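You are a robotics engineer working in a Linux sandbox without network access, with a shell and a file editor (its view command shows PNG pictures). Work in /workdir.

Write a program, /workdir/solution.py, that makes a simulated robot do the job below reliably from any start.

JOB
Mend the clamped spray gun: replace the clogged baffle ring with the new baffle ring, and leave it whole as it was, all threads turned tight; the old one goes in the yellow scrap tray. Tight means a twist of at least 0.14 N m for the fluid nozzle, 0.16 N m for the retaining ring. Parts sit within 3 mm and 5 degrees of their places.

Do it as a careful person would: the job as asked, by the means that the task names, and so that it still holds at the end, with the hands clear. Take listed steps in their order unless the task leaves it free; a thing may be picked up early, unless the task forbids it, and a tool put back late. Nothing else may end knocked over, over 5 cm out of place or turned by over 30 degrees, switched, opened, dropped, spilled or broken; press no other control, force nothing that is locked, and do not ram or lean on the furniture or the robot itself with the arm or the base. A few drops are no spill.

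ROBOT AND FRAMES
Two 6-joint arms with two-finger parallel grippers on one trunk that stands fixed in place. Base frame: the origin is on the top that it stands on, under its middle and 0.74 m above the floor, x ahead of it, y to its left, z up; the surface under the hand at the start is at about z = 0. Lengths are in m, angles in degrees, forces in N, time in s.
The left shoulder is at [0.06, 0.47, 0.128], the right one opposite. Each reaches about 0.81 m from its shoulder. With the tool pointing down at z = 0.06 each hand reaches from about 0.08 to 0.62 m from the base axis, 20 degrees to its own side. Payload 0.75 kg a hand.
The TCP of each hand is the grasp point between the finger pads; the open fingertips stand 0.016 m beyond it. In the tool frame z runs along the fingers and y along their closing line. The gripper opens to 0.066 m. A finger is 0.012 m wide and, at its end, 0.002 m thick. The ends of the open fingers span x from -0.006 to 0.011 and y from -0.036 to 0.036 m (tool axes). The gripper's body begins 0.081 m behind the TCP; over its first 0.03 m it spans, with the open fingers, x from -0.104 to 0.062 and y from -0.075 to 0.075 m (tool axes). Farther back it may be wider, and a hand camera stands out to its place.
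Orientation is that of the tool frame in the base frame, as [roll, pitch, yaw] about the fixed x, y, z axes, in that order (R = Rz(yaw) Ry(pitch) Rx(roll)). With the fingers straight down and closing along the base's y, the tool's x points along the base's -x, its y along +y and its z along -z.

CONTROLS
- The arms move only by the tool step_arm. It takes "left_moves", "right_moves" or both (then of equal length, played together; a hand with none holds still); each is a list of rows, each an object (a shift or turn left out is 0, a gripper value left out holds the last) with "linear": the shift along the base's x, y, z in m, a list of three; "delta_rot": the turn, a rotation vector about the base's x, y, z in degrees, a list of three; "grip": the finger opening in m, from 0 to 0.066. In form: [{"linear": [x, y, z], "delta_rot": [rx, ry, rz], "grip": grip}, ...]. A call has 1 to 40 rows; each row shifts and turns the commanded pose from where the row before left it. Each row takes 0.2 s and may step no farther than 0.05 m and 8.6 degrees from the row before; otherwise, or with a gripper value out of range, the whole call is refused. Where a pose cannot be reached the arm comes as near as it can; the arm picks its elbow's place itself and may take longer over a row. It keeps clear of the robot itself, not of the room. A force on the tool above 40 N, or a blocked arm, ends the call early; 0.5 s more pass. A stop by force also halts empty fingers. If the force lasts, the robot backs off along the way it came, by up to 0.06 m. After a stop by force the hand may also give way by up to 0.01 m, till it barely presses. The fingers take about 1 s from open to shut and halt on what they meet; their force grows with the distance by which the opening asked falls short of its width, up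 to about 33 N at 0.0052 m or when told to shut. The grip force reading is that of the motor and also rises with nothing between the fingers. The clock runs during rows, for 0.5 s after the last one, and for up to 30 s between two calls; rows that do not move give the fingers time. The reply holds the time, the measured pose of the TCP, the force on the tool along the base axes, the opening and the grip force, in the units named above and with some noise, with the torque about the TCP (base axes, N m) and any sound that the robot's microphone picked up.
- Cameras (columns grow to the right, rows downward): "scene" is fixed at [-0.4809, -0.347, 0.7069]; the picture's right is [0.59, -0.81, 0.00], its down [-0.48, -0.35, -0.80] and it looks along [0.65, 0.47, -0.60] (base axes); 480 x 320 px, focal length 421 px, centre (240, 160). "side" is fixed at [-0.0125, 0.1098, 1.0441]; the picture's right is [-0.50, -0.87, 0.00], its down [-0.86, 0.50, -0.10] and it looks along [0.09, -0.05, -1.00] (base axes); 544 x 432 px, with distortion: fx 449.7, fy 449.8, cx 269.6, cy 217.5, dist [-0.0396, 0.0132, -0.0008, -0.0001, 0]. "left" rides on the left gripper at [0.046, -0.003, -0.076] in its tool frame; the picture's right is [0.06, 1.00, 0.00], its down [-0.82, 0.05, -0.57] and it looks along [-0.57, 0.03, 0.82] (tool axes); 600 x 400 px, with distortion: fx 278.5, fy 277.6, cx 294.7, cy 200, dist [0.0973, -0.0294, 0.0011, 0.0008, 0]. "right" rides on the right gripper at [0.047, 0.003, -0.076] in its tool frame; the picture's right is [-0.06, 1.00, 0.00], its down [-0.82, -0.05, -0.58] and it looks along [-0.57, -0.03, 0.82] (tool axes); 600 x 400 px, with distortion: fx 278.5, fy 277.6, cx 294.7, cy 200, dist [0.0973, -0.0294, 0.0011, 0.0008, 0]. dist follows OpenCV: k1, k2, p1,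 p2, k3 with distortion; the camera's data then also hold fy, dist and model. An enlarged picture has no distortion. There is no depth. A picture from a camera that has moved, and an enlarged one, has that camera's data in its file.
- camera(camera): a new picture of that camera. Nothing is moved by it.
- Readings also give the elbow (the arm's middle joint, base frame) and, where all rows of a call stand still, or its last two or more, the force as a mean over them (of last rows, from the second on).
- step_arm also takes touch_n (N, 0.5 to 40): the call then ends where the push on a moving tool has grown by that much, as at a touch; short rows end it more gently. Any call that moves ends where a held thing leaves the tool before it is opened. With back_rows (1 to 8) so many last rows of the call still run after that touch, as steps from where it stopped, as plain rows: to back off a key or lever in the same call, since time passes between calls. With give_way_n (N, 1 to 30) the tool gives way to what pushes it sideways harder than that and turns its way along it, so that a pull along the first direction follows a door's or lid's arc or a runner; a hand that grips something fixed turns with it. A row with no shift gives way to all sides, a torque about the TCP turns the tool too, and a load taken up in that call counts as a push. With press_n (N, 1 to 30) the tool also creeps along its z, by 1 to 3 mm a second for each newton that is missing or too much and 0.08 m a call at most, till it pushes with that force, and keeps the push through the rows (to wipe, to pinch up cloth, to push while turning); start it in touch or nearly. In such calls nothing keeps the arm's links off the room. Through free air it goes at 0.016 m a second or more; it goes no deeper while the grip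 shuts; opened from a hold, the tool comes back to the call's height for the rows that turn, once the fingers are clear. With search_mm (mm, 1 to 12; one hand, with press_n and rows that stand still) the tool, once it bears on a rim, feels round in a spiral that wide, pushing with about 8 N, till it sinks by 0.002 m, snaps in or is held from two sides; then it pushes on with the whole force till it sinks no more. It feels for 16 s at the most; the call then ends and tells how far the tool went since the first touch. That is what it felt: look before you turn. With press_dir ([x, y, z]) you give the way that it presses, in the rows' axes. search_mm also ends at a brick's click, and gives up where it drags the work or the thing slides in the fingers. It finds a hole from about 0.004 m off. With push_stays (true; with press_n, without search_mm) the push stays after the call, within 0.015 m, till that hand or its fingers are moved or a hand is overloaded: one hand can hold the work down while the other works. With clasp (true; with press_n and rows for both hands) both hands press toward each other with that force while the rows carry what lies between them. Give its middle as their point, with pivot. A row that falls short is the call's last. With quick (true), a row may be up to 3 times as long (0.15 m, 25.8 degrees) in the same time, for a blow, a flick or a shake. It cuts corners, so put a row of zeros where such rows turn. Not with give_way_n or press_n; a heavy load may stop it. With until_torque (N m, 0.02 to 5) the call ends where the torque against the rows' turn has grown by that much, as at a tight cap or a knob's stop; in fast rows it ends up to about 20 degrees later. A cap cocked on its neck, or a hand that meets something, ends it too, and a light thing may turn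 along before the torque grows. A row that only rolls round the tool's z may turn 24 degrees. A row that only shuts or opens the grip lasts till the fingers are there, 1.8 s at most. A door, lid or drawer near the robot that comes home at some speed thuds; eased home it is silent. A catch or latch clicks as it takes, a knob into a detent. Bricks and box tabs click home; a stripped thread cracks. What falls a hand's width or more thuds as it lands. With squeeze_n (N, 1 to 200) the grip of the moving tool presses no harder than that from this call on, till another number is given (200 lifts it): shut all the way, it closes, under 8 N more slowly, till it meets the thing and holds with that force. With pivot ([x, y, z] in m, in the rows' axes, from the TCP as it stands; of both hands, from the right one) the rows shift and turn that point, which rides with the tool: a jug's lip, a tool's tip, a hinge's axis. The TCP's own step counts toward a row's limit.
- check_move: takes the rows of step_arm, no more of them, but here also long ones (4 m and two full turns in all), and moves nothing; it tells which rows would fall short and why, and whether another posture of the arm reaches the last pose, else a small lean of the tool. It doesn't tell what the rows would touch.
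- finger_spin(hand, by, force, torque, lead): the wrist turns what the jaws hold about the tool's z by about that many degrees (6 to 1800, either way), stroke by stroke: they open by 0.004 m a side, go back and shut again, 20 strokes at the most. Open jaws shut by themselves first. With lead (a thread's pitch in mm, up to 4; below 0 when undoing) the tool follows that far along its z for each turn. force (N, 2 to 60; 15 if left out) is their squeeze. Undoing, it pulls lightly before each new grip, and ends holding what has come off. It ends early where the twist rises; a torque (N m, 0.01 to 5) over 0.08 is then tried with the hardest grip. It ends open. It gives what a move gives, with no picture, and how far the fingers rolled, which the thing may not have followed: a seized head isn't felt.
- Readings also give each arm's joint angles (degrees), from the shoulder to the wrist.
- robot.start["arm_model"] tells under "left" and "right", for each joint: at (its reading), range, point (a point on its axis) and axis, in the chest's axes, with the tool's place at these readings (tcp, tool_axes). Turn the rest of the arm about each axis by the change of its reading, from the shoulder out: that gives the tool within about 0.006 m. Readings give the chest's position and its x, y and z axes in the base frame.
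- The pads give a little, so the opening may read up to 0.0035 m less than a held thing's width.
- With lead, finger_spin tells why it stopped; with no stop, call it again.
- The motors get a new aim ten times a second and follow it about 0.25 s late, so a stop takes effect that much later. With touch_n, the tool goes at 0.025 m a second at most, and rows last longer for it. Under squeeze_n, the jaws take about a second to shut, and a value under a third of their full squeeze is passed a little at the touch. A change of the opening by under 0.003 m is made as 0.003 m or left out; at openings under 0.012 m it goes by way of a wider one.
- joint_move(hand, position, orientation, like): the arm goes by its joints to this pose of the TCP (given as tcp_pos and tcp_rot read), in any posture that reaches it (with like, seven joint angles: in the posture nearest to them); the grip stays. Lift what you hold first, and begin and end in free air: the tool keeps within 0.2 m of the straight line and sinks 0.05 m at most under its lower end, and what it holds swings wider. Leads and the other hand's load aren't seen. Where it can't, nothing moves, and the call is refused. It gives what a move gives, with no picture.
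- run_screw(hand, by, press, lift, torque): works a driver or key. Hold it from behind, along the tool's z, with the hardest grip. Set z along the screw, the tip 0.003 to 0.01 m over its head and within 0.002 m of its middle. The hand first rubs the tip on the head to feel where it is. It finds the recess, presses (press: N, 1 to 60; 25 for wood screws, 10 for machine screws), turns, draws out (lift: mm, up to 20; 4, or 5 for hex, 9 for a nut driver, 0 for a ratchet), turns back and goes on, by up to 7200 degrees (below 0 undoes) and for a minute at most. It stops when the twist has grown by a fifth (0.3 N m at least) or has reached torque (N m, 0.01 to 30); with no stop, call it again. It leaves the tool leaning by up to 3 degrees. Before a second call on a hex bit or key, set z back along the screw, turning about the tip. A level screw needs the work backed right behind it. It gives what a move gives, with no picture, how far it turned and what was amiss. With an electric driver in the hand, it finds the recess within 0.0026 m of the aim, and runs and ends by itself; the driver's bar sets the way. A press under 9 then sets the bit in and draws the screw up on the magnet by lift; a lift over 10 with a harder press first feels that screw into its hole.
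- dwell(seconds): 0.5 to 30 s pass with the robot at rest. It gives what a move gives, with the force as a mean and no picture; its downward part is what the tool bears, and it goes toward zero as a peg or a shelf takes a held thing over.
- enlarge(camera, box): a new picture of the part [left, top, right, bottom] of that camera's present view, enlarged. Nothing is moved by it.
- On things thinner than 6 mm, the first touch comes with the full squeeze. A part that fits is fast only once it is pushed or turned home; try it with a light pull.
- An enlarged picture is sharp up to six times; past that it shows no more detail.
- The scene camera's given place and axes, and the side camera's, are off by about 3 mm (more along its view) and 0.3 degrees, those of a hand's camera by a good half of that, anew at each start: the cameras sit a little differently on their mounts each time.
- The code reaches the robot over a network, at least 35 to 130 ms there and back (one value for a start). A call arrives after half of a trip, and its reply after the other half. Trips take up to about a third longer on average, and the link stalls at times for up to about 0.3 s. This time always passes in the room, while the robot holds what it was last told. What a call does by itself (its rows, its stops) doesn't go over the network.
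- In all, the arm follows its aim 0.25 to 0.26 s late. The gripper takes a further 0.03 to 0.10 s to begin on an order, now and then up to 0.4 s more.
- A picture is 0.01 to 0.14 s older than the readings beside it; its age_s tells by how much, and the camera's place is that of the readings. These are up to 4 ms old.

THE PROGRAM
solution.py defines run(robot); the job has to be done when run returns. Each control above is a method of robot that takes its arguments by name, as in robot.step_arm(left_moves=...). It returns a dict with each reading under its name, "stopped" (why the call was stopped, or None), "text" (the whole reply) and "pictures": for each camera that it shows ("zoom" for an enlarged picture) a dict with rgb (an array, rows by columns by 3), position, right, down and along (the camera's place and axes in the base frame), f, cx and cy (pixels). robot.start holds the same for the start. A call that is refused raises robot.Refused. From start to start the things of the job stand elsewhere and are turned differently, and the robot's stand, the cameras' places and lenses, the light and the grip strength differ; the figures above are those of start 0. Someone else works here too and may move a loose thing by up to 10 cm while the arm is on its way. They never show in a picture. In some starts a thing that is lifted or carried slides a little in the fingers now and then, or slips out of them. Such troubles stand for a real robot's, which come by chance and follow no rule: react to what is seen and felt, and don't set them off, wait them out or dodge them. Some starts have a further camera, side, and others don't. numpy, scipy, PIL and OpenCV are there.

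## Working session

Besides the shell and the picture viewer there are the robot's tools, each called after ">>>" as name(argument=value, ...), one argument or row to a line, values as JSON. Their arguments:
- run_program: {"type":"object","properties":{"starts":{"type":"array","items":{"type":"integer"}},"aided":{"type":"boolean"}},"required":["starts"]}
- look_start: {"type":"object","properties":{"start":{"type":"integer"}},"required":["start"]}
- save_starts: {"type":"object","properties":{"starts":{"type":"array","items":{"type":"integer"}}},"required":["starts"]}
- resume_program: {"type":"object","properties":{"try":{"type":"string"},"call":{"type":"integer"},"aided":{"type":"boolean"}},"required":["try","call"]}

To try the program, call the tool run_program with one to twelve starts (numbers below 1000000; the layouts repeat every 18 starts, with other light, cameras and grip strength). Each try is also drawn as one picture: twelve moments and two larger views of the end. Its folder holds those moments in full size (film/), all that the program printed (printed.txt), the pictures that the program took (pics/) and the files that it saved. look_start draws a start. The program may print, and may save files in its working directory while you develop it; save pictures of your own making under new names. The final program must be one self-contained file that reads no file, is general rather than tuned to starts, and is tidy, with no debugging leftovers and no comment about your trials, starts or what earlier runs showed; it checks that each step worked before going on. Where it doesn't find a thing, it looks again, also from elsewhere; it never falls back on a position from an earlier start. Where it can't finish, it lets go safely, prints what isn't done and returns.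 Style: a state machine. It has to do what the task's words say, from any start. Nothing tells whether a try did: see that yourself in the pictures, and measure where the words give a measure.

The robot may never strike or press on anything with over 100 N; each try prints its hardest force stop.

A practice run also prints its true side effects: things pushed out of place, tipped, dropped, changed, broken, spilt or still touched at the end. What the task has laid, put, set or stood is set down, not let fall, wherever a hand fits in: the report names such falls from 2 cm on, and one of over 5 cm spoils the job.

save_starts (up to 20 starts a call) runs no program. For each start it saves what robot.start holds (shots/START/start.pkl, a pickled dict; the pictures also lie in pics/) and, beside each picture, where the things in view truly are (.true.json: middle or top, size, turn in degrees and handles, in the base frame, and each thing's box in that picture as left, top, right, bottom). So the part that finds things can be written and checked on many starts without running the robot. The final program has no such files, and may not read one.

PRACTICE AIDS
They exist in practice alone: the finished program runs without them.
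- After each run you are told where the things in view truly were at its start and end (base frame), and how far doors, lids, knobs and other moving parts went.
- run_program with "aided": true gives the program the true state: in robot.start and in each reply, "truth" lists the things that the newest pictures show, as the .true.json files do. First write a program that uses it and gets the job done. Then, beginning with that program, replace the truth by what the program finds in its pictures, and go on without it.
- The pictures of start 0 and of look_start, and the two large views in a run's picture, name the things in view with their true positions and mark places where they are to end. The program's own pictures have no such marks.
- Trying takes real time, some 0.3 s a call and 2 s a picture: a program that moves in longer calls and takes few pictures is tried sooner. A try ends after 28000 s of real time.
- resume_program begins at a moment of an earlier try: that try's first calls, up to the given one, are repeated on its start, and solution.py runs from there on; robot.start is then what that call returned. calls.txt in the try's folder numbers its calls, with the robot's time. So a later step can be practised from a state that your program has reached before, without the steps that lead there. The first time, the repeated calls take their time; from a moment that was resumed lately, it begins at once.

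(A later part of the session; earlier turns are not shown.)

```bash
cd /workdir && cat src/g_bench.py src/f_parts.py
```

```text
# ---------------------------------------------------------------- the bench

CELL = 2 * MM
TOP = np.stack(np.meshgrid(np.arange(-0.06, 0.40, CELL), np.arange(-0.42, 0.42, CELL), [0.0], indexing='ij'), -1)[:, :, 0]

# Boxes round one half of a hand (tool axes): a finger's end, the rest of that finger, the camera and the gripper's body.
HAND_LOW = np.array([[-0.007, 0.0, 0.0], [-0.014, 0.0, -0.08], [0.02, -0.1, -0.1], [-0.104, -0.1, -0.2]])
HAND_HIGH = np.array([[0.008, 0.004, 0.016], [0.018, 0.016, 0.0], [0.066, 0.03, -0.072], [0.062, 0.075, -0.079]])
FOREARM = 0.04          # its radius
PAST_LOAD = 0.024       # where, along the tool's x, the camera sees past what the hand holds
MOST_LEAN = 52          # of a hand that works on the top
SLANTWISE = 15          # the lean from which on a hand no longer counts as upright


def nearest_views(views, point, count=6):
    shown = [view for view in views if view.shows(view.pixels(point[None]))[0]]
    return sorted(shown, key=lambda view: np.linalg.norm(view.position - point))[:count]


def column(foot, radius, height, margin):
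    """Obstacle points on the wall of an upright cylinder, each with the margin to keep from it."""
    points = np.vstack([circle(radius, z, 8 + int(500 * radius))[:, :3] for z in np.linspace(0, height, 2 + int(height / 0.015))])
    return np.c_[foot + points, np.full(len(points), margin)]


def outside(points, origin, way, box):
    """How far these points are outside a level box (two corners, in mm along and across a way); below zero within it."""
    local = (points - origin) @ np.array([way, np.cross(UP, way)]).T
    return np.maximum(box[0] * MM - local, local - box[1] * MM).max(-1)


def find_tray(views):
    """The corners of the yellow tray's floor, or None."""
    yellow = is_yellow(seen_colours(views, TOP + TRAY_RIM / 2 * UP)).astype(np.uint8)
    patches = cv2.findContours(cv2.morphologyEx(yellow, cv2.MORPH_OPEN, np.ones((2, 2))), cv2.RETR_EXTERNAL, cv2.CHAIN_APPROX_SIMPLE)[0]
    if not patches:
        return None
    box = cv2.minAreaRect(max(patches, key=lambda patch: cv2.contourArea(cv2.convexHull(patch))))
    corners = TOP[0, 0] + np.c_[cv2.boxPoints(box)[:, ::-1] * CELL, np.full(4, TRAY_FLOOR)]
    return corners if 0.09 < min(box[1]) * CELL < 0.17 else None


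class Bench:
    """What is known of the things on the top.

    `nose` is the foot of the gun head, `handle` the way from there to the gun's handle, and `places` holds the last
    sighting of each part that is off the gun.
    """

    def __init__(self, left_views, right_views, cloud):
        ring = best_fit([Sighting(RETAINER, [0.17, 0.0, HEAD_HEIGHT + RETAINER.seat])], left_views, 0.13, 0.005, 1, 0.25)
        if ring is None:
            raise Setback('the spray gun was not found')
        self.nose = ring.foot - RETAINER.seat * UP
        dark = TOP[is_black(seen_colours(left_views, TOP + VICE_TOP * UP))]
        self.handle = max(map(heading, range(0, 360, 2)), key=lambda way: np.sum(outside(dark, self.nose, way, VICE) < 0))
        self.places, self.board, self.tray, self.colours = {}, None, find_tray(right_views), np.full(TOP.shape, np.nan)
        self.update(left_views)
        tall = cloud[(cloud[:, 2] > 0.03) & (cloud[:, 2] < 0.4) & (self.off_board(cloud) > 0.025) & (self.off_vice(cloud) > 0)]
        company = np.sum(np.linalg.norm(tall[:, None] - tall, axis=-1) < 0.025, axis=1)
        self.tall = tall[company > 4]
        for middle in self.leads(NEW_BAFFLE, left_views, self.board.foot):
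            guess = Sighting(NEW_BAFFLE, middle - NEW_BAFFLE.height / 2 * UP)
            ring = best_fit([guess], nearest_views(left_views, middle), 0.014, 0.01, 180, 0.7)
            if ring is not None and self.possible(ring):
                self.places[NEW_BAFFLE] = ring
                break

    def update(self, views):
        """Take in where the board lies and what covers the top, as far as these views show it."""
        if NOZZLE not in self.places and views[0].arm.name == 'left':
            self.board = best_fit([Sighting(SOCKET, [0.13, 0.24, BOARD_TOP])], views, 0.17, 0.001, 0.3, 0.4) or self.board
        if self.board is None:
            raise Setback('the parts board was not found')
        colours = seen_colours(views, TOP + self.level(TOP)[..., None] * UP)
        self.colours = np.where(np.isnan(colours), self.colours, colours)

    # -- places

    def on_gun(self, sighting):
        return np.hypot(*(sighting.foot - self.nose)[:2]) < 0.045 and sighting.middle[2] > self.nose[2] - 0.02

    def on_axis(self, sighting):
        """Whether something stands upright on the gun's own axis."""
        return self.on_gun(sighting) and np.hypot(*(sighting.foot - self.nose)[:2]) < 0.012 and sighting.tilt < 5

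    def follow_gun(self, sighting):
        """The vice can creep on the top, so each sighting of something on the gun tells anew where that is."""
        if self.on_axis(sighting):
            self.nose = at(sighting.foot, self.nose[2])

    def in_tray(self, sighting):
        return self.tray is not None and sighting.bottom < TRAY_RIM / 2 and cv2.pointPolygonTest(
            self.tray[:, :2].astype(np.float32), sighting.middle[:2].tolist(), False) > 0

    def possible(self, sighting):
        """Whether a part can lie so, sunk neither into the gun nor into the top."""
        if self.on_gun(sighting) and np.hypot(*(sighting.middle - self.nose)[:2]) < 0.012:
            return sighting.middle[2] > self.nose[2] + sighting.shape.seat + sighting.shape.height / 2 - 5 * MM
        return sighting.bottom > -8 * MM

    def off_board(self, points):
        return outside(points, self.board.foot, heading(self.board.yaw), BOARD)

    def off_vice(self, points):
        return outside(points, self.nose, self.handle, VICE)

    def level(self, points, margin=0.0):
        """The height of what is under these points, or within a margin of that."""
        return np.maximum(BOARD_TOP * (self.off_board(points) < margin), VICE_TOP * (self.off_vice(points) < margin))

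    def leads(self, part, views, near):
        """Where a part's middle may be, the likeliest first: in patches of its colour that stand out from their ground."""
        middles = TOP + (self.level(TOP)[..., None] + part.height / 2) * UP
        colours = seen_colours([self.past_columns(view) for view in views], middles)
        plate = np.nanmedian(np.vstack([self.colours[self.off_vice(TOP) < 0], np.ones(3)]), axis=0)
        covered = ~np.where(self.off_vice(TOP) < 3 * MM, np.abs(np.log(colours / plate)).max(-1) < 0.3, is_wood(colours))
        large = cv2.morphologyEx(covered.astype(np.uint8), cv2.MORPH_OPEN, np.ones((27, 27)))
        novel = covered & part.looks(colours) & (cv2.dilate(large, np.ones((5, 5))) == 0)
        share = cv2.GaussianBlur(novel.astype(np.float32), (0, 0), 0.6 * part.radius / CELL)
        found = peaks(share, 40)
        known = np.vstack([self.tall, *(s.middle for s in self.places.values())])
        room = np.linalg.norm(middles[found][:, None, :2] - known[:, :2], axis=-1).min(1)
        liking = share[found] * np.clip(room / 0.02 - 0.3, 0, 1) / (1 + np.sum((middles[found] - near)[:, :2] ** 2, axis=1) / 0.2 ** 2)
        return [middles[found][k] for k in np.argsort(-liking)[:5] if liking[k] > 0.02]

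    # -- room for the hand

    def columns(self, nose=True):
        """Points on the robot's mast and feet and on the gun, each with the margin to keep from it."""
        things = [column(np.zeros(3), 0.02, 0.45, 0.012), column(np.zeros(3), 0.055, 0.06, 0.005)]
        things += [column(at((0.06, side * 0.47), 0), 0.11, 0.1, 0.005) for side in (-1, 1)]
        return things + [column(at(self.nose + along * self.handle, 0), radius, height, 0.003 if along else 0.01)
                         for along, radius, height in GUN if along or nose]

    def past_columns(self, view):
        """The view without what the robot and the gun hide of the top."""
        for points in self.columns():
            view.hide(view.pixels(points[points[:, 2] < view.position[2] - 0.05, :3]))
        return view

    def obstacles(self, part, near):
        """Points that a hand which works on this part has to keep off, each with its margin."""
        things = self.columns(nose=not self.on_gun(Sighting(HEAD, near)))
        things += [np.c_[self.tall, np.full(len(self.tall), 0.01)], column(self.board.world(at(PEG, 0) * MM), 5.3 * MM, 6.5 * MM, 1 * MM)]
        things += [column(at(s.middle, s.bottom), s.shape.radius, 2 * (s.middle[2] - s.bottom), 2 * MM)
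                   for other, s in self.places.items() if other is not part]
        if np.linalg.norm((near - self.board.foot)[:2]) > 6 * MM:
            things.append(column(self.board.foot, SOCKET.radius, SOCKET.height, 1 * MM))
        if self.tray is not None:
            things += [np.c_[np.linspace(self.tray[k - 1], self.tray[k], 16) + TRAY_RIM * UP, np.full(16, 3 * MM)] for k in range(4)]
        points = np.vstack(things)
        return points[np.linalg.norm(points[:, :3] - near, axis=1) < 0.3]

    def clearance(self, obstacles, position, axes, opening):
        """How much room a hand in this pose has beyond the margins."""
        low, high = (box + np.outer([1, 1, 0, 0], [0, opening / 2, 0]) for box in (HAND_LOW, HAND_HIGH))
        local = (obstacles[:, :3] - position) @ axes
        local[:, 1] = np.abs(local[:, 1])
        gaps = np.maximum(low - local[:, None], local[:, None] - high)
        room = np.linalg.norm(np.maximum(gaps, 0), axis=-1) + np.minimum(gaps.max(-1), 0) - obstacles[:, 3:]
        ends = position + np.array([[x[k, 0], side * high[k, 1], high[k, 2]] for k in range(4) for x in (low, high) for side in (-1, 1)]) @ axes.T
        over = ends[:, 2] - self.level(ends, 3 * MM)
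        return min(room.min(initial=1.0), 5 * over[:4].min() - 3 * MM, 2 * over[4:].min() - 6 * MM)

    def rate(self, arm, obstacles, position, axes, opening):
        """How good a pose is to work in: up to 1 with ample room, below 0 where the hand or the arm may touch."""
        if abs(arm.roll_of(position, axes)) > 150 or angle_between(axes[:, 2], -UP) > MOST_LEAN:
            return -np.inf
        q = arm.angles_for(position, axes, arm.rough_angles(position, axes))
        if q is None:
            return -np.inf
        forearm = np.linspace(*arm.chain(q)[2][[2, 4]], 7)
        room = min(self.clearance(obstacles, position, axes, opening), 0.012,
                   np.linalg.norm(obstacles[:, None, :3] - forearm, axis=-1).min(initial=1.0) - FOREARM)
        return room / 0.012 - max(arm.elbow_out(q), 0) / 0.005 - max(20 - arm.play(q), 0) / 15 - abs(arm.roll_of(position, axes)) / 1000

    def grasp(self, arm, sighting):
        """The rating of the best pose in which to take a part across its width, and that pose.

        The fingers come along the part's axis, or slant from it about their closing line as little as will do.
        """
        part, obstacles, best = sighting.shape, self.obstacles(sighting.shape, sighting.foot), (-np.inf, -np.inf, None, None)
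        if sighting.tilt < 8:
            sighting = Sighting(part, sighting.middle - part.height / 2 * UP)
        upright = swing(UP, sighting.axes[:, 2])
        first = np.degrees(np.arctan2(upright[1, 2], upright[0, 2]))
        slants = [slant for slant in range(-175, 181, 5) if abs(abs(slant) - sighting.tilt) < MOST_LEAN and (slant % 10 == 0 or sighting.tilt > LYING)]
        for cost, slant in sorted((part.effort(abs(slant)) + abs(abs(slant) - sighting.tilt) / 80, slant) for slant in slants):
            if best[0] > 0.97 - cost:
                break
            for yaw in range(0, 360, 10):
                axes = upright @ pointing_down(first + yaw) @ turn([0, np.radians(slant), 0])
                tips = sighting.world(part.fingertips(sighting.axes.T @ axes))
                corner = tips[2] - np.abs(axes[2, :2]) @ [8 * MM, part.opening / 2]
                position = tips - FINGERTIP * axes[:, 2] + np.clip(sighting.bottom + 2.5 * MM - corner, 0, 3 * MM) * UP
                rating = self.rate(arm, obstacles, position, axes, part.opening)
                best = max(best, (rating + 3 * min(rating, 0) - cost, rating, position, axes), key=lambda option: option[0])
        return best[1:]

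    def settings(self, arm, hold, place, yaws, tilt=0.0):
        """Ratings and poses of a held part on a place: for each of these turns, with the fingers closing level."""
        part, obstacles, rated = hold.shape, self.obstacles(hold.shape, place), []
        own = np.degrees(np.arctan2(*hold.axes[1, :2])) * (tilt > 0)
        poses = [turn(UP * np.radians(yaw)) @ turn([0, np.radians(side * tilt), 0]) @ turn(UP * np.radians(own))
                 for yaw in yaws for side in ((-1, 1) if tilt else (1,))]
        for axes in poses:
            target = Sighting(part, place + part.depth(axes[:, 2]) * UP - part.height / 2 * axes[:, 2], axes)
            position, axes = target.tool_pose(hold)
            rating = self.rate(arm, obstacles, position, axes, part.opening)
            if rating > -np.inf:
                back = obstacles, position - axes @ [PAST_LOAD, 0, 0.08], axes, part.opening
                rating += min(self.clearance(*back) / 0.012 if abs(hold.slant - tilt) < SLANTWISE else self.rate(arm, *back), 0)
            rated.append((rating, target))
        return rated

    def free_spots(self, arm, part):
        """Bare, level places with room for a part, those on the board first."""
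        bare = is_wood(self.colours) & (np.abs(self.off_board(TOP)) > 2 * MM)
        room = cv2.distanceTransform(np.pad(bare, 1).astype(np.uint8), cv2.DIST_L2, 5)[1:-1, 1:-1] * CELL
        spots = TOP[::6, ::6][room[::6, ::6] > max(part.radius, part.height / 2) + 6 * MM]
        taken = [(s.middle, s.shape.radius) for other, s in self.places.items() if other is not part]
        for place, radius in taken + [(self.board.foot, NOZZLE.radius), (self.board.world(at(PEG, 0) * MM), 0.0)]:
            spots = spots[np.linalg.norm((spots - place)[:, :2], axis=1) > part.radius + radius + 0.022]
        reach = np.linalg.norm((spots - arm.points[0])[:, :2], axis=1)
        spots = spots[(reach > 0.215) & (reach < 0.5)]
        spots = spots + self.level(spots)[:, None] * UP
        return spots[np.argsort(np.linalg.norm(spots - self.board.world(at((-40, 0), 0) * MM), axis=1) - 2 * spots[:, 2])]

    def free_setting(self, arm, hold):
        """Where and how to lay a held part aside: upright if the hand can lean so far, else so that it can next time."""
        part = hold.shape
        for tilt in (tilt for tilt in part.tilts if abs(hold.slant - tilt) < SETTING_LEAN):
            for spot in self.free_spots(arm, part)[:60]:
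                rated = sorted(self.settings(arm, hold, spot, range(0, 360, 20), tilt), key=lambda option: -option[0])
                for target in (target for rating, target in rated[:1 if tilt < LYING else 6] if rating > 0.5):
                    rating, _, axes = self.grasp(arm, target.at_rest())
                    if rating > 0.6 and part.effort(angle_between(-axes[:, 2], target.at_rest().axes[:, 2])) < max(part.effort(tilt) - 0.5, 0.1):
                        return target
        return None


# ---------------------------------------------------------------- the things of the job
# Colours are red, green and blue as multiples of those of the wooden top.

def is_black(colour):
    return (colour[..., 0] < 0.65) & (colour[..., 2] > colour[..., 0])


def is_pale(colour):
    return (colour[..., 2] > 0.7) & (colour[..., 2] > 1.15 * colour[..., 0])


def is_yellow(colour):
    return (colour[..., 1] > 0.88 * colour[..., 0]) & (colour[..., 2] < 0.78 * colour[..., 1])


def is_brass(colour):
    return (colour[..., 1] > 0.72 * colour[..., 0]) & (colour[..., 2] < 0.8 * colour[..., 1])


def is_red(colour):
    return colour[..., 1] < 0.8 * colour[..., 0]


def is_metal(colour):
    """From near by, bare metal has the colour of whatever it mirrors."""
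    return ~is_red(colour)


def is_wood(colour):
    red, green, blue = np.moveaxis(colour, -1, 0)
    return (np.abs(red - 1.05) < 0.5) & (np.abs(green / red - 0.97) < 0.13) & (np.abs(blue / green - 0.96) < 0.17)


SETTING_LEAN = 46       # how far a hand can lean to set something down


class Part(Shape):
    """A part of the gun's nose, in mm.

    `seat` is the height of its foot over that of the gun head, and `gate` the height over its seat from which on it
    fits closely. The fingers take it where it is `width` wide, with their ends `tip` over its foot. A threaded part
    has a `pitch`, comes to rest `thread` over its seat when it is put on, and is `tight` at that twist (N m).
    `tilts` are those in which it can be let go on a level place; from a slight one it rocks upright.
    `looks` tells its colour as seen from afar.
    """

    def __init__(self, *shape, profile, tilts, seat, gate, width, tip, pitch=0.0, thread=0.0, tight=0.0):
        super().__init__(*shape, profile=profile)
        self.seat, self.gate, self.width, self.tip = np.array([seat, gate, width, tip]) * MM
        self.pitch, self.thread, self.tight = pitch * MM, thread * MM, tight
        self.opening, self.tilts = self.width + 17 * MM, tilts
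        self.looks = is_pale if self.paint is is_metal else self.paint

    def effort(self, slant):
        """How much work it is to stand the part up from a hold with that slant: laying it down on the way, and leaning."""
        reached = [tilt for tilt in (0, *self.tilts) if tilt > slant - SETTING_LEAN] or self.tilts[-1:]
        stages = sum(LYING < tilt <= reached[0] for tilt in self.tilts)
        return 1.8 * stages + abs(slant - reached[0] * (stages > 0)) / 80

    def fingertips(self, axes):
        """Where the fingers' ends go to take the part, if the tool has these axes in the part's own."""
        across = axes[:, 2] * [1, 1, 0]
        slant = np.linalg.norm(across)
        height = self.tip + max(0.0, 7 * MM * slant - 2 * MM)
        if axes[2, 2] > 0:
            band = self.body[(self.body[:, 2] < self.tip) & (self.tip < self.body[:, 3])]
            height = band[band[:, 1].argmax(), 2:].sum() - height
        return height * UP + 4.5 * MM * slant * across


BAFFLE_PROFILE = [(7.05, 0), (16, 0), (16, 10), (7.05, 10)]
HOLES = [circle(1.35, 10, 12, 12.7 * heading(45 * k)) for k in range(8)]
HORNS = [segment(np.multiply(a, [side, 1, 1]), np.multiply(b, [side, 1, 1])) for side in (-1, 1) for a, b in (
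    ((6.2, -3.7, 21), (6.2, 3.7, 21)), ((6.2, -3.7, 21), (10, -3.7, 30.5)), ((6.2, 3.7, 21), (10, 3.7, 30.5)),
    ((11, -3.7, 31), (11, 3.7, 31)))]

RETAINER = Part('retaining ring', [(14.6, 24), (21.4, 24)], [(18.4, 21.4, 0, 24), (16.7, 21.4, 2, 24), (14.6, 21.4, 21, 24)],
                (18, 24), is_black, profile=[(16.7, 1.7), (18.4, 0), (21.2, 0), (21.4, 24), (14.6, 24)],
                tilts=(0, 20, 98, 180), seat=4, gate=20, width=41.4, tip=3.5, pitch=1.5, thread=4.6, tight=0.16)
CAP = Part('air cap', [(12.5, 21), (2.3, 21), (14.1, 17.3), (16.2, 3.8)],
           [(0, 12.5, 0, 21), (0, 14.1, 0, 17.3), (0, 16.2, 0, 3.8), (12, 12, 21, 31)], (4.5, 21), is_brass, HORNS, 180,
           profile=[(11.9, 0), (16.2, 0), (16.2, 3.8), (14.1, 3.8), (14.1, 17.3), (12.5, 21), (2.3, 21)],
           tilts=(0, 20, 99), seat=20, gate=10.2, width=26.8, tip=6.5)
NOZZLE = Part('fluid nozzle', [(10.15, 25.2), (7.0, 25.2), (1.4, 35.2)],
              [(0, 3.1, 0, 15), (0, 4, 1.5, 15), (0, 10.15, 15, 25.2), (0, 5.5, 25, 28), (0, 3.8, 28, 31), (0, 1.4, 31, 35.2)],
              (8.6, 25.2), is_metal,
              profile=[(3.1, 0), (4, 1.5), (4, 15), (10.15, 15), (10.15, 25.2), (7, 25.2), (2.1, 31.5), (1.4, 35.2)],
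              tilts=(68, 131), seat=5, gate=10, width=18.7, tip=17.3, pitch=1.0, thread=2.8, tight=0.14)
NEW_BAFFLE = Part('new baffle ring', [(16, 10), (7.05, 9.3), (16, 0.3)], [(7.05, 16, 0, 10)], (9.5, 10), is_metal, HOLES, 45,
                  profile=BAFFLE_PROFILE, tilts=(0, 25, 93, 180), seat=10, gate=5, width=30.8, tip=3.3)
OLD_BAFFLE = Part('clogged baffle ring', [(16, 10), (7.05, 9.3)], [(7.05, 16, 0, 10)], (14.5, 10), is_red,
                  profile=BAFFLE_PROFILE, tilts=(0, 25, 93, 180), seat=10, gate=5, width=30.8, tip=3.8)
HEAD = Shape('gun head', [(16.3, 10), (4.7, 13.6), (5.3, 15)], [(0, 16.3, 0, 10), (5.4, 6.4, 10, 15)], (11, 10), is_metal)
THROAT = Shape('gun throat', [(4.7, 13.6), (6.4, 15)], [(5.4, 6.4, 10, 15), (7.05, 16, 10, 20)], (2.5, 13.6), is_black)

# The vice's plate, and columns (place, radius, height) round the gun and the jaws, in mm from the nose toward the handle.
VICE, VICE_TOP, HEAD_HEIGHT = np.array([[-70, -55], [130, 55]]), 14 * MM, 0.12
GUN = np.array([(0, 21, 172), (-28, 13, 112), (35, 13, 90), (70, 38, 72), (112, 13, 55)]) * MM

# The parts board is known by its socket for the nozzle, and measured from the foot of that.
BOARD, BOARD_TOP, PEG = np.array([[-125, -40], [45, 110]]), 12 * MM, (-80, 70)
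CORNERS = [(BOARD[i, 0], BOARD[j, 1], 0) for i, j in ((0, 0), (0, 1), (1, 1), (1, 0))]
SOCKET = Shape('parts board', [(7.65, 16.3), (4.6, 15.5), (7.65, 0.1)], [(4.6, 7.65, 0, 16.3)], (6.5, 16.3), is_black,
               [segment(CORNERS[k - 1], CORNERS[k], 32) for k in range(4)] + [circle(5.3, 6.5, 16, PEG)])
TRAY_FLOOR, TRAY_RIM = 4 * MM, 30 * MM
```

```bash
cd /workdir && sed -n 236,250p src/h_job.py; cat src/b_arm.py; cat dev_foot.py; cat sm.py
```

```text
    def rise(self):
        self.arm.shift(np.clip(Arm.CRUISE - self.arm.pose()[0][2], 0, 0.06) * UP, 0.005, may_lean=True)

    def sinks(self, height, allowance):
        """Let the part down to that height over its place, and tell whether it gets there."""
        self.arm.move(self.target.tool_pose(self.hold, height), step=0.002, free=False)
        return self.hold.carried(*self.arm.pose()).foot[2] - self.target.foot[2] < height + allowance

    def leave(self):
        self.let_go()
        self.draw_back()
        self.seen = self.target.at_rest()

    def wait(self):
        self.arm.travel(*station(*WAITING[self.arm.name]), grip=WIDE_OPEN)


# ---------------------------------------------------------------- the arms

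class Arm:
    """One arm: its kinematics, what calibration adds to them, and motion that allows for joint friction.

    `q` are the joint readings, `pose()` is where the tool truly is and `aim` is what the motors were
    last told. `slack` tells where each aim lies within the band in which friction holds its joint still.
    """

    JOINTS = [0, 1, 3, 4, 5, 6]
    ROW_SHIFT, ROW_TURN = 0.03, 7.0
    CRUISE = 0.22           # the height of the TCP from place to place
    ELBOW_ROOM = 0.03       # how far an elbow may stand out sideways beyond its shoulder

    def __init__(self, robot, name):
        self.robot, self.name = robot, name
        model = robot.start['arm_model'][name]
        chest = np.array(robot.start['chest position'])
        self.q_home = np.radians(model['at'])[self.JOINTS]
        self.limits = np.radians(model['range'])[self.JOINTS]
        self.points = np.array(model['point'])[self.JOINTS] + chest
        self.axes = unit(np.array(model['axis'])[self.JOINTS])
        self.home = np.array(model['tcp']) + chest, nearest_rotation(np.array(model['tool_axes']).T)
        picture = self.lens = robot.start['pictures'][name]
        self.mount = (self.home[1].T @ (picture['position'] - self.home[0]), self.home[1].T @ camera_axes(picture))
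        self.errors = np.zeros(14)      # joint offsets, camera shift and turn, sag of shoulder and elbow
        self.bias = np.zeros(6)
        self.top_colour, self.fingers = np.ones(3), None
        self.q = self.q_home.copy()
        self.read(robot.start)
        self.lose_aim()

    # -- kinematics

    def chain(self, q):
        """Tool position and axes, and each joint's point and axis, at these angles."""
        rot, shift, points, axes = np.eye(3), np.zeros(3), [], []
        for point, axis, joint in zip(self.points, self.axes, turn(self.axes * (q - self.q_home)[:, None])):
            points.append(rot @ point + shift)
            axes.append(rot @ axis)
            shift = shift + rot @ (point - joint @ point)
            rot = rot @ joint
        return rot @ self.home[0] + shift, rot @ self.home[1], np.array(points), np.array(axes)

    def inverse(self, position, axes, q):
        q = q.copy()
        for _ in range(40):
            p, r, points, joint_axes = self.chain(q)
            miss = np.r_[position - p, turn_of(axes @ r.T)]
            if np.abs(miss).max() < 1e-6:
                return q
            jac = np.vstack([np.cross(joint_axes, p - points).T, joint_axes.T])
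            step = np.linalg.solve(jac.T @ jac + 1e-7 * np.eye(6), jac.T @ miss)
            q += step * min(1.0, 0.4 / np.abs(step).max())
        return None

    def load(self, q):
        """Rough gravity torques on the shoulder and the elbow."""
        p, r, points, axes = self.chain(q)
        masses = np.array([1.0, 0.3, 0.8, 0.4, 0.8])
        places = np.array([(points[1] + points[2]) / 2, points[2], points[3], points[4], p - 0.12 * r[:, 2]])
        return np.array([-9.81 * masses[k:] @ np.cross(places[k:] - points[j], UP) @ axes[j] for j, k in ((1, 0), (2, 2))])

    def true_angles(self, q):
        return q + self.errors[:6] + np.r_[0, self.errors[12:] * self.load(q), 0, 0, 0]

    def pose(self, q=None):
        return self.chain(self.true_angles(self.q if q is None else q))[:2]

    def camera_pose(self, q):
        p, r = self.pose(q)
        return p + r @ (self.mount[0] + self.errors[6:9]), r @ turn(self.errors[9:12]) @ self.mount[1]

    def angles_for(self, position, axes, near):
        """The readings at which the tool truly has this pose, or None where it is out of reach."""
        true = self.inverse(position, axes, self.true_angles(near))
        if true is None:
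            return None
        q = true - (self.true_angles(true) - true)
        margin = np.radians([3, 3, 3, 3, 1.5, 3])
        return q if np.all((q > self.limits[:, 0] + margin) & (q < self.limits[:, 1] - margin)) else None

    def rough_angles(self, position, axes):
        """Angles from which to seek those of a pose in which the fingers point more or less downward."""
        ahead = self.bearing(position)
        return self.q_home + np.radians([wrap(ahead - self.bearing(self.home[0])), 0, 0, 0, 0, 0]) * np.sign(self.axes[0, 2]) + np.radians(
            [0, 0, 0, 0, 0, self.roll_of(position, axes) - self.roll_of(*self.home)]) * np.sign(self.axes[5, 2])

    def friction(self, q):
        """How far each joint hangs beyond its aim, and half the width of the band in which it sticks."""
        shoulder, elbow = self.load(q)
        return (np.radians([0, 0.14 * shoulder, 0.06 * elbow, 0, 0, 0]) + self.bias,
                np.radians([0.12, 0.5 + 0.05 * abs(shoulder), 0.5, 0.15, 0.3, 0.15]))

    # -- talking to the robot

    def read(self, reply):
        self.reply = reply
        guess = np.radians(reply[self.name + '_joint angles'])[self.JOINTS]
        axes = Rotation.from_euler('xyz', reply[self.name + '_tcp_rot'], degrees=True).as_matrix()
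        exact = self.inverse(np.array(reply[self.name + '_tcp_pos']), axes, guess)
        self.q = guess if exact is None or np.abs(exact - guess).max() > 0.01 else (exact + guess) / 2
        self.opening = reply[self.name + '_opening']

    def lose_aim(self):
        """After a stop the motors' aim is only known to be near the arm."""
        self.aim, self.slack, self.aim_known = self.q - self.friction(self.q)[0], np.zeros(6), False

    def fix_aim(self):
        """In free air: give the motors an aim that is known exactly."""
        if not self.aim_known:
            p, r = self.chain(self.aim)[:2]
            self.read(self.robot.joint_move(hand=self.name, position=p.tolist(), like=self.reply[self.name + '_joint angles'],
                                            orientation=Rotation.from_matrix(r).as_euler('xyz', degrees=True).tolist()))
            self.aim_known = not self.reply['stopped']
            self.track(True)

    def track(self, free):
        hang, band = self.friction(self.q)
        lead = self.aim + hang - self.q
        self.slack = np.clip(lead, -1.4 * band, 1.4 * band)
        if free:
            self.bias = np.clip(self.bias - (lead - self.slack), -0.02, 0.02)

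    def send(self, aims, grip=None, free=True, row_turn=8.0):
        """Take the motors' aim through these joint angles. `free`: nothing touches the hand."""
        before, (p0, r0), rows = self.aim, self.chain(self.aim)[:2], []
        for aim in aims:
            p, r = self.chain(aim)[:2]
            angle = max(np.linalg.norm(turn_of(r @ r0.T)), abs(aim[5] - before[5]))
            count = 1 + int(max(np.linalg.norm(p - p0) / 0.045, np.degrees(angle) / row_turn))
            for q in np.linspace(before, aim, count + 1)[1:]:
                p, r = self.chain(q)[:2]
                rows.append({'linear': (p - p0).tolist(), 'delta_rot': np.degrees(turn_of(r @ r0.T)).tolist()})
                p0, r0 = p, r
            before = aim
        if grip is not None:
            rows[0]['grip'] = float(grip)
        for first in range(0, len(rows), 40):
            self.step(rows[first:first + 40])
        self.aim = np.array(aims[-1])
        self.track(free)

    def step(self, rows):
        self.read(self.robot.step_arm(**{self.name + '_moves': rows}))
        if self.reply['stopped']:
            self.lose_aim()
            raise Setback('the %s arm was stopped: %s' % (self.name, self.reply['stopped']))
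        if 'out of reach' in self.reply['text']:
            self.lose_aim()
            raise OutOfReach('the %s arm fell short' % self.name)

    # -- motion

    def bearing(self, position):
        """The heading from the shoulder to a place."""
        return float(np.degrees(np.arctan2(*(position - self.points[0])[1::-1])))

    def roll_of(self, position, axes):
        """How far the last joint is from the middle of its range in a pose."""
        return wrap(yaw_of(axes) - self.bearing(position))

    def play(self, q):
        """How many degrees the joints are from their limits, and the wrist from being stretched straight."""
        return np.degrees(min(np.abs(self.limits - q[:, None]).min(), q[4]))

    def elbow_out(self, q):
        """How far the elbow stands out sideways beyond the room that it is given."""
        shoulder = self.points[0, 1]
        return np.sign(shoulder) * (self.chain(q)[2][2, 1] - shoulder) - self.ELBOW_ROOM

    def leaning(self, position, axes, near):
        """Angles for this pose, with the hand leaning as little as the elbow's room and the wrist's range allow."""
        hinge, best = unit(np.cross(UP, position - self.points[0])), None
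        for degrees in np.r_[np.arange(0, 40, 1.5), np.arange(-2, -20, -2)]:
            q = self.angles_for(position, turn(hinge * np.radians(degrees)) @ axes, near)
            if q is not None and (best is None or self.elbow_out(q) < self.elbow_out(best)):
                best = q
            if best is not None and self.elbow_out(best) <= 0:
                break
        return best

    def line(self, poses, step, may_lean):
        """Joint angles along straight lines through these true poses, or None if one is out of reach."""
        (p0, r0), q, path = self.pose(), self.q, []
        for p1, r1 in poses:
            spin = self.roll_of(p1, r1) - self.roll_of(p0, r0) + wrap(self.bearing(p1) - self.bearing(p0))
            lean = turn_of(r1 @ (turn(UP * np.radians(spin)) @ r0).T)
            count = np.ceil(max(np.linalg.norm(p1 - p0) / step, 1,
                                np.hypot(spin, np.degrees(np.linalg.norm(lean))) / self.ROW_TURN))
            for t in np.arange(1, count + 1) / count:
                axes = turn(t * lean) @ turn(UP * np.radians(t * spin)) @ r0
                q = (self.leaning if may_lean else self.angles_for)(p0 + t * (p1 - p0), axes, q)
                if q is None:
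                    return None
                path.append(q)
            p0, r0 = p1, r1
        return path

    def follow(self, path, grip=None, free=True):
        """Lead each joint along the path by its friction, so that the tool itself keeps to the path."""
        aims, before, slack = [], self.q, self.slack
        for q in path:
            hang, band = self.friction(q)
            slack = np.clip(slack + 6 * (q - before), -band, band)
            if not aims:
                aims.append(before - self.friction(before)[0] + slack)
            aims.append(q - hang + slack)
            before = q
        self.send(aims, grip, free)

    def move(self, *poses, step=ROW_SHIFT, grip=None, free=True, may_lean=False):
        path = self.line(poses, step, may_lean)
        if path is None:
            raise OutOfReach('the %s arm cannot reach %s' % (self.name, np.round(poses[-1][0], 3)))
        self.follow(path, grip, free)

    def travel(self, position, axes, grip=None):
        """Go up, over to the place with the fingers down and on a way that bends round the mast, and down to the pose."""
        self.fix_aim()
        self.unwind()
        p, r = self.pose()
        start, end = at(p, max(p[2], self.CRUISE)), at(position, max(position[2], self.CRUISE))
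        radius = max((np.hypot(*p[:2]) + np.hypot(*position[:2])) / 2, 0.17)
        bend = at(unit(unit(p[:2]) + unit(position[:2])) * radius, (start[2] + end[2]) / 2)
        half_way = pointing_down(self.bearing(bend) + (self.roll_of(p, r) + self.roll_of(position, axes)) / 2)
        poses = [(start, r), (start, pointing_down(yaw_of(r))), (bend, half_way), (end, pointing_down(yaw_of(axes))), (end, axes)]
        if np.linalg.norm(end - start) < 0.08:
            del poses[2]
        self.move(*poses, (position, axes), grip=grip, may_lean=True)

    def shift(self, by, step, free=False, may_lean=False):
        position, axes = self.pose()
        self.move((position + by, axes), step=step, free=free, may_lean=may_lean)

    def miss(self, position, axes):
        p, r = self.pose()
        return position - p, np.degrees(turn_of(axes @ r.T))

    def settle(self, position, axes, across=0.5 * MM, along=1.0 * MM, degrees=0.7, tries=14):
        """Nudge the joints till the tool is that near to the pose. The allowance widens with each nudge."""
        for attempt in range(tries + 1):
            shift, twist = self.miss(position, axes)
            depth = shift @ axes[:, 2]
            excess = max(np.linalg.norm(shift - depth * axes[:, 2]) / across, abs(depth) / along,
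                         np.linalg.norm(twist) / degrees)
            if excess < 1 + max(0, attempt - 5) / 8 or attempt == tries:
                return excess < 2.5
            p, r, points, joint_axes = self.chain(self.true_angles(self.q))
            weights = np.r_[[1 / across] * 2, 1 / along, [1 / np.radians(degrees)] * 3]
            jac = np.vstack([r.T @ np.cross(joint_axes, p - points).T, joint_axes.T]) * weights[:, None]
            wanted = np.r_[r.T @ shift, np.radians(twist)] * weights
            step = self.fewest_joints(jac, wanted)
            hang, band = self.friction(self.q + step)
            aim = self.q + step - hang + np.where(step == 0, 0.5 * self.slack, np.sign(step) * band)
            aim += np.where(step * self.slack > 0, np.sign(step) * np.maximum(np.abs(self.slack) - band, 0), 0)
            count = int(np.abs(aim - self.aim).max() / np.radians(1.0)) + 1
            self.send(np.linspace(self.aim, aim, count + 1)[1:])

    @staticmethod
    def fewest_joints(jac, wanted):
        """A correction that leaves alone the joints it can do without, since a joint that slips, jumps."""
        used = list(range(6))
        while len(used) > 1:
            trials = [[j for j in used if j != out] for out in used]
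            rests = [np.linalg.norm(wanted - jac[:, t] @ np.linalg.lstsq(jac[:, t], wanted, rcond=None)[0]) for t in trials]
            if min(rests) > 0.55:
                break
            used = trials[int(np.argmin(rests))]
        step = np.zeros(6)
        step[used] = np.linalg.lstsq(jac[:, used], wanted, rcond=None)[0]
        return step

    def unwind(self):
        """Come back from the very end of any joint's range."""
        inside = np.clip(self.q, *(self.limits + np.radians([4, -4])).T)
        if np.abs(inside - self.q).max() > np.radians(1):
            self.send([inside - self.friction(inside)[0]], free=False)

    def relax(self, free=True):
        """Set the aim so that no joint pulls either way."""
        self.send([self.q - self.friction(self.q)[0]], free=free)

    def grip(self, opening):
        self.step([{'grip': float(opening)}])
        self.track(False)

    def roll(self, degrees, row_turn=20.0):
        """Turn the last joint alone, counter-clockwise as seen from above."""
        change = np.eye(6)[5] * np.radians(degrees) * np.sign(self.chain(self.q)[3][5] @ UP)
        self.send([self.aim + change], free=False, row_turn=row_turn + 0.1)

    def push(self):
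        """The force on the tool."""
        return np.array(self.reply[self.name + '_contact_force'])

    def twist(self):
        """The torque with which something resists a clockwise turn of the hand."""
        return float(np.array(self.reply[self.name + '_wrist_torque']) @ -self.chain(self.q)[1][:, 2])

    # -- the hand camera

    def look(self, box=None):
        """A picture from the hand camera, or an enlarged part of it, placed where the camera truly is."""
        if box is None:
            picture = self.robot.camera(camera=self.name)['pictures'][self.name]
        else:
            picture = self.robot.enlarge(camera=self.name, box=box)['pictures']['zoom']
        axes = camera_axes(picture) @ self.mount[1].T
        q = self.inverse(picture['position'] - axes @ self.mount[0], axes, self.q)
        view = View(picture, self, self.q if q is None else q)
        if box is None and self.fingers is not None:
            view.hidden = self.fingers
        return view

    def look_closely(self, point, radius):
        """An enlarged picture of all that is within that radius of a point, or None if it is out of view."""
        view = View(self.lens, self, self.q)
        middle = view.pixels(point)
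        half = np.array([1.5, 1.0]) * radius * view.focal[0] / np.linalg.norm(point - view.position)
        if not view.inside(middle, 10):
            return None
        return self.look([int(v) for v in (*np.maximum(middle - half, 0), *np.minimum(middle + half, view.size))])


# ======== development logging
import pickle, time, traceback
np.set_printoptions(precision=1, suppress=True, linewidth=220)
_notes = open('notes.txt', 'w')
def note(*a): print(*a, file=_notes, flush=True)
import builtins
def print(*a, **k):
    if 'file' in k: return builtins.print(*a, **k)
    note('   PRINT', *a)
    if str(a[0]).startswith(('Not done', 'Done', 'CRASH')): builtins.print(' '.join(map(str, a))[:60])
def desc(s): return 'None' if s is None else '%s %s tilt %.1f yaw %.1f sup %.2f' % (s.shape.name, s.foot * 1000, s.tilt, s.yaw, s.support)
class Rec:
    def __init__(s, robot):
        s.__dict__.update(r=robot, start=robot.start, Refused=robot.Refused, n=0, last=robot.start, truth={}, pics=0, told=set(), fmax=0)
    def __getattr__(s, n):
        f = getattr(s.r, n)
        def g(**kw):
            s.n += 1
            r = f(**kw)
            if 'time_s' in r: s.last = r
            if n in ('camera', 'enlarge'): s.pics += 1
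            for t in r.get('truth', []):
                o = s.truth.get(t['name'])
                if o and t['name'] == 'air cap' and 0.139 < t['foot_top_z'][0] < 0.142 and o['yaw'] != t['yaw']: note('      capyaw', s.n, t['yaw'], n, len(kw.get('left_moves', [])))
                s.truth[t['name']] = t
            s.fresh = {t['name'] for t in r.get('truth', [])}
            for l in r['text'].split('\n'):
                if 'time_s' in r and not l.startswith(('left_', 'right_', 'chest', 'time_s', 'left joints', 'right joints', 'stops so')) and not (l.startswith('hardest') and l in s.told):
                    s.told.add(l); note('      !', s.n, l[:300])
            return r
        return g
KEEP = []
def _logged(name):
    f = getattr(Mender, name)
    def g(self, *a, **k):
        note('%s t %.0f call %d pic %d %s p %s yaw %.0f' % (name.upper(), self.robot.last['time_s'], self.robot.n, self.robot.pics, '%s/%s' % (self.part.name, self.goal) if self.steps else '', self.arm.pose()[0] * 1000, yaw_of(self.arm.pose()[1])))
        try: return f(self, *a, **k)
        except self.robot.Refused as e: raise RuntimeError(e)
    g.__name__ = name
    setattr(Mender, name, g)
for _n in [n for n in vars(Mender)][[n for n in vars(Mender)].index('survey'):]:
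    if not _n.startswith('_'): _logged(_n)
_bf = best_fit
def best_fit(guesses, views, *a, **k):
    s = _bf(guesses, views, *a, **k); name = guesses[0].shape.name; rb = views[0].arm.robot; t = rb.truth.get(name)
    note('   fit', name if s is None else '', desc(s), 'views', len(views), 'pic', rb.pics, '' if t is None else 'TRUE %s z %.0f tilt %s yaw %s' % (np.array(t['centre'][:2]) * 1000, t['foot_top_z'][0] * 1000, t['tilt'], t['yaw']))
    if len(views) == 1:
        v = views[0]; KEEP.append(dict(pic=rb.pics, name=name, rgb=cv2.imencode('.jpg', v.rgb, [1, 96])[1], position=v.position, axes=v.axes, focal=v.focal, centre=v.centre, dist=v.dist, top=v.arm.top_colour, guess=(guesses[0].foot, guesses[0].axes), fit=s and (s.foot, s.axes, s.support), tool=v.arm.pose(), truth=t))
    return s
_tw = Arm.twist
def _twist(self):
    t = _tw(self); print('%.2f' % t, end=' ', file=_notes); return t
Arm.twist = _twist
_mv = Arm.move
def _move(self, *poses, **k):
    _mv(self, *poses, **k)
    if not k.get('free', True): note('   mv miss', (self.pose()[0] - poses[-1][0]) * 1000, 'F', self.reply[self.name + '_contact_force'], 'open %.1f' % (self.opening * 1000))
Arm.move = _move
_st = Arm.settle
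def _settle(self, p, r, **k):
    n = self.robot.n; ok = _st(self, p, r, **k); note('   settle', self.robot.n - n, *(x * s for x, s in zip(self.miss(p, r), (1000, 1))), '' if ok else 'FAILED'); return ok
Arm.settle = _settle
def run(robot):
    m = Mender(Rec(robot))
    try: m.run()
    except Exception: note(traceback.format_exc()); print('CRASH')
    finally:
        note('END', m.robot.last['time_s'], m.robot.n); pickle.dump(KEEP, open('keep.pkl', 'wb'))
import sys,glob,re,os
SHORT=[('retaining ring','RET'),('air cap','CAP'),('fluid nozzle','NOZ'),('new baffle ring','NEW'),('clogged baffle ring','OLD'),('Setback: ',''),('the ',''),('laid aside','aside'),('stood in socket','sock'),('put in scrap tray','tray'),('does not go down: it stays','stuck'),(' mm high','')]
def sh(s):
    for a,b in SHORT: s=s.replace(a,b)
    return s
for run in sys.argv[1:]:
  for d in sorted(glob.glob(f'/workdir/runs/{run}*_start*' if '_' not in run else f'/workdir/runs/{run}'),key=lambda d:int(d.split('start')[1])):
    if not os.path.exists(d+'/notes.txt'): print(d,'no notes'); continue
    L=open(d+'/notes.txt').read().split('\n'); out=[]; st=''; tw=[]; fm=0; cur=[]
    for l in L:
        m=re.match(r'([A-Z_]+) t (\d+) call (\d+) pic \d+ (.*?) p \[',l)
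        if m:
            st='%s@%s'%(m[1].lower(),m[3])
            if m[1]=='SEARCH': out.append(st+' '+sh(m[4]))
            if cur: tw.append('/'.join(cur[-3:]).replace('0.','.')); cur=[]
        m=re.match(r'((?:-?\d\.\d\d )+)',l)
        if m: cur+=m[1].split()
        if 'PRINT' in l and 'Done.' not in l: out.append(st+' '+sh(l.split('PRINT ')[1])[:70])
        if re.search(r'^\s+! ',l) and 'hardest' not in l and 'thud' not in l: out.append(sh(l.strip())[:90])
        if 'Error' in l: out.append(l[:150])
        m=re.search(r'F \[(.*?)\]',l)
        if m: fm=max(fm,max(abs(float(x)) for x in m[1].split(',')))
    print(d.split('/')[-1],'OK' if any('PRINT Done.' in l for l in L) else 'FAIL',L[-2].replace('END ',''),'F%.0f'%fm,' '.join(tw),'|','; '.join(out[:9]),'...%d more'%(len(out)-9) if len(out)>9 else '')
```

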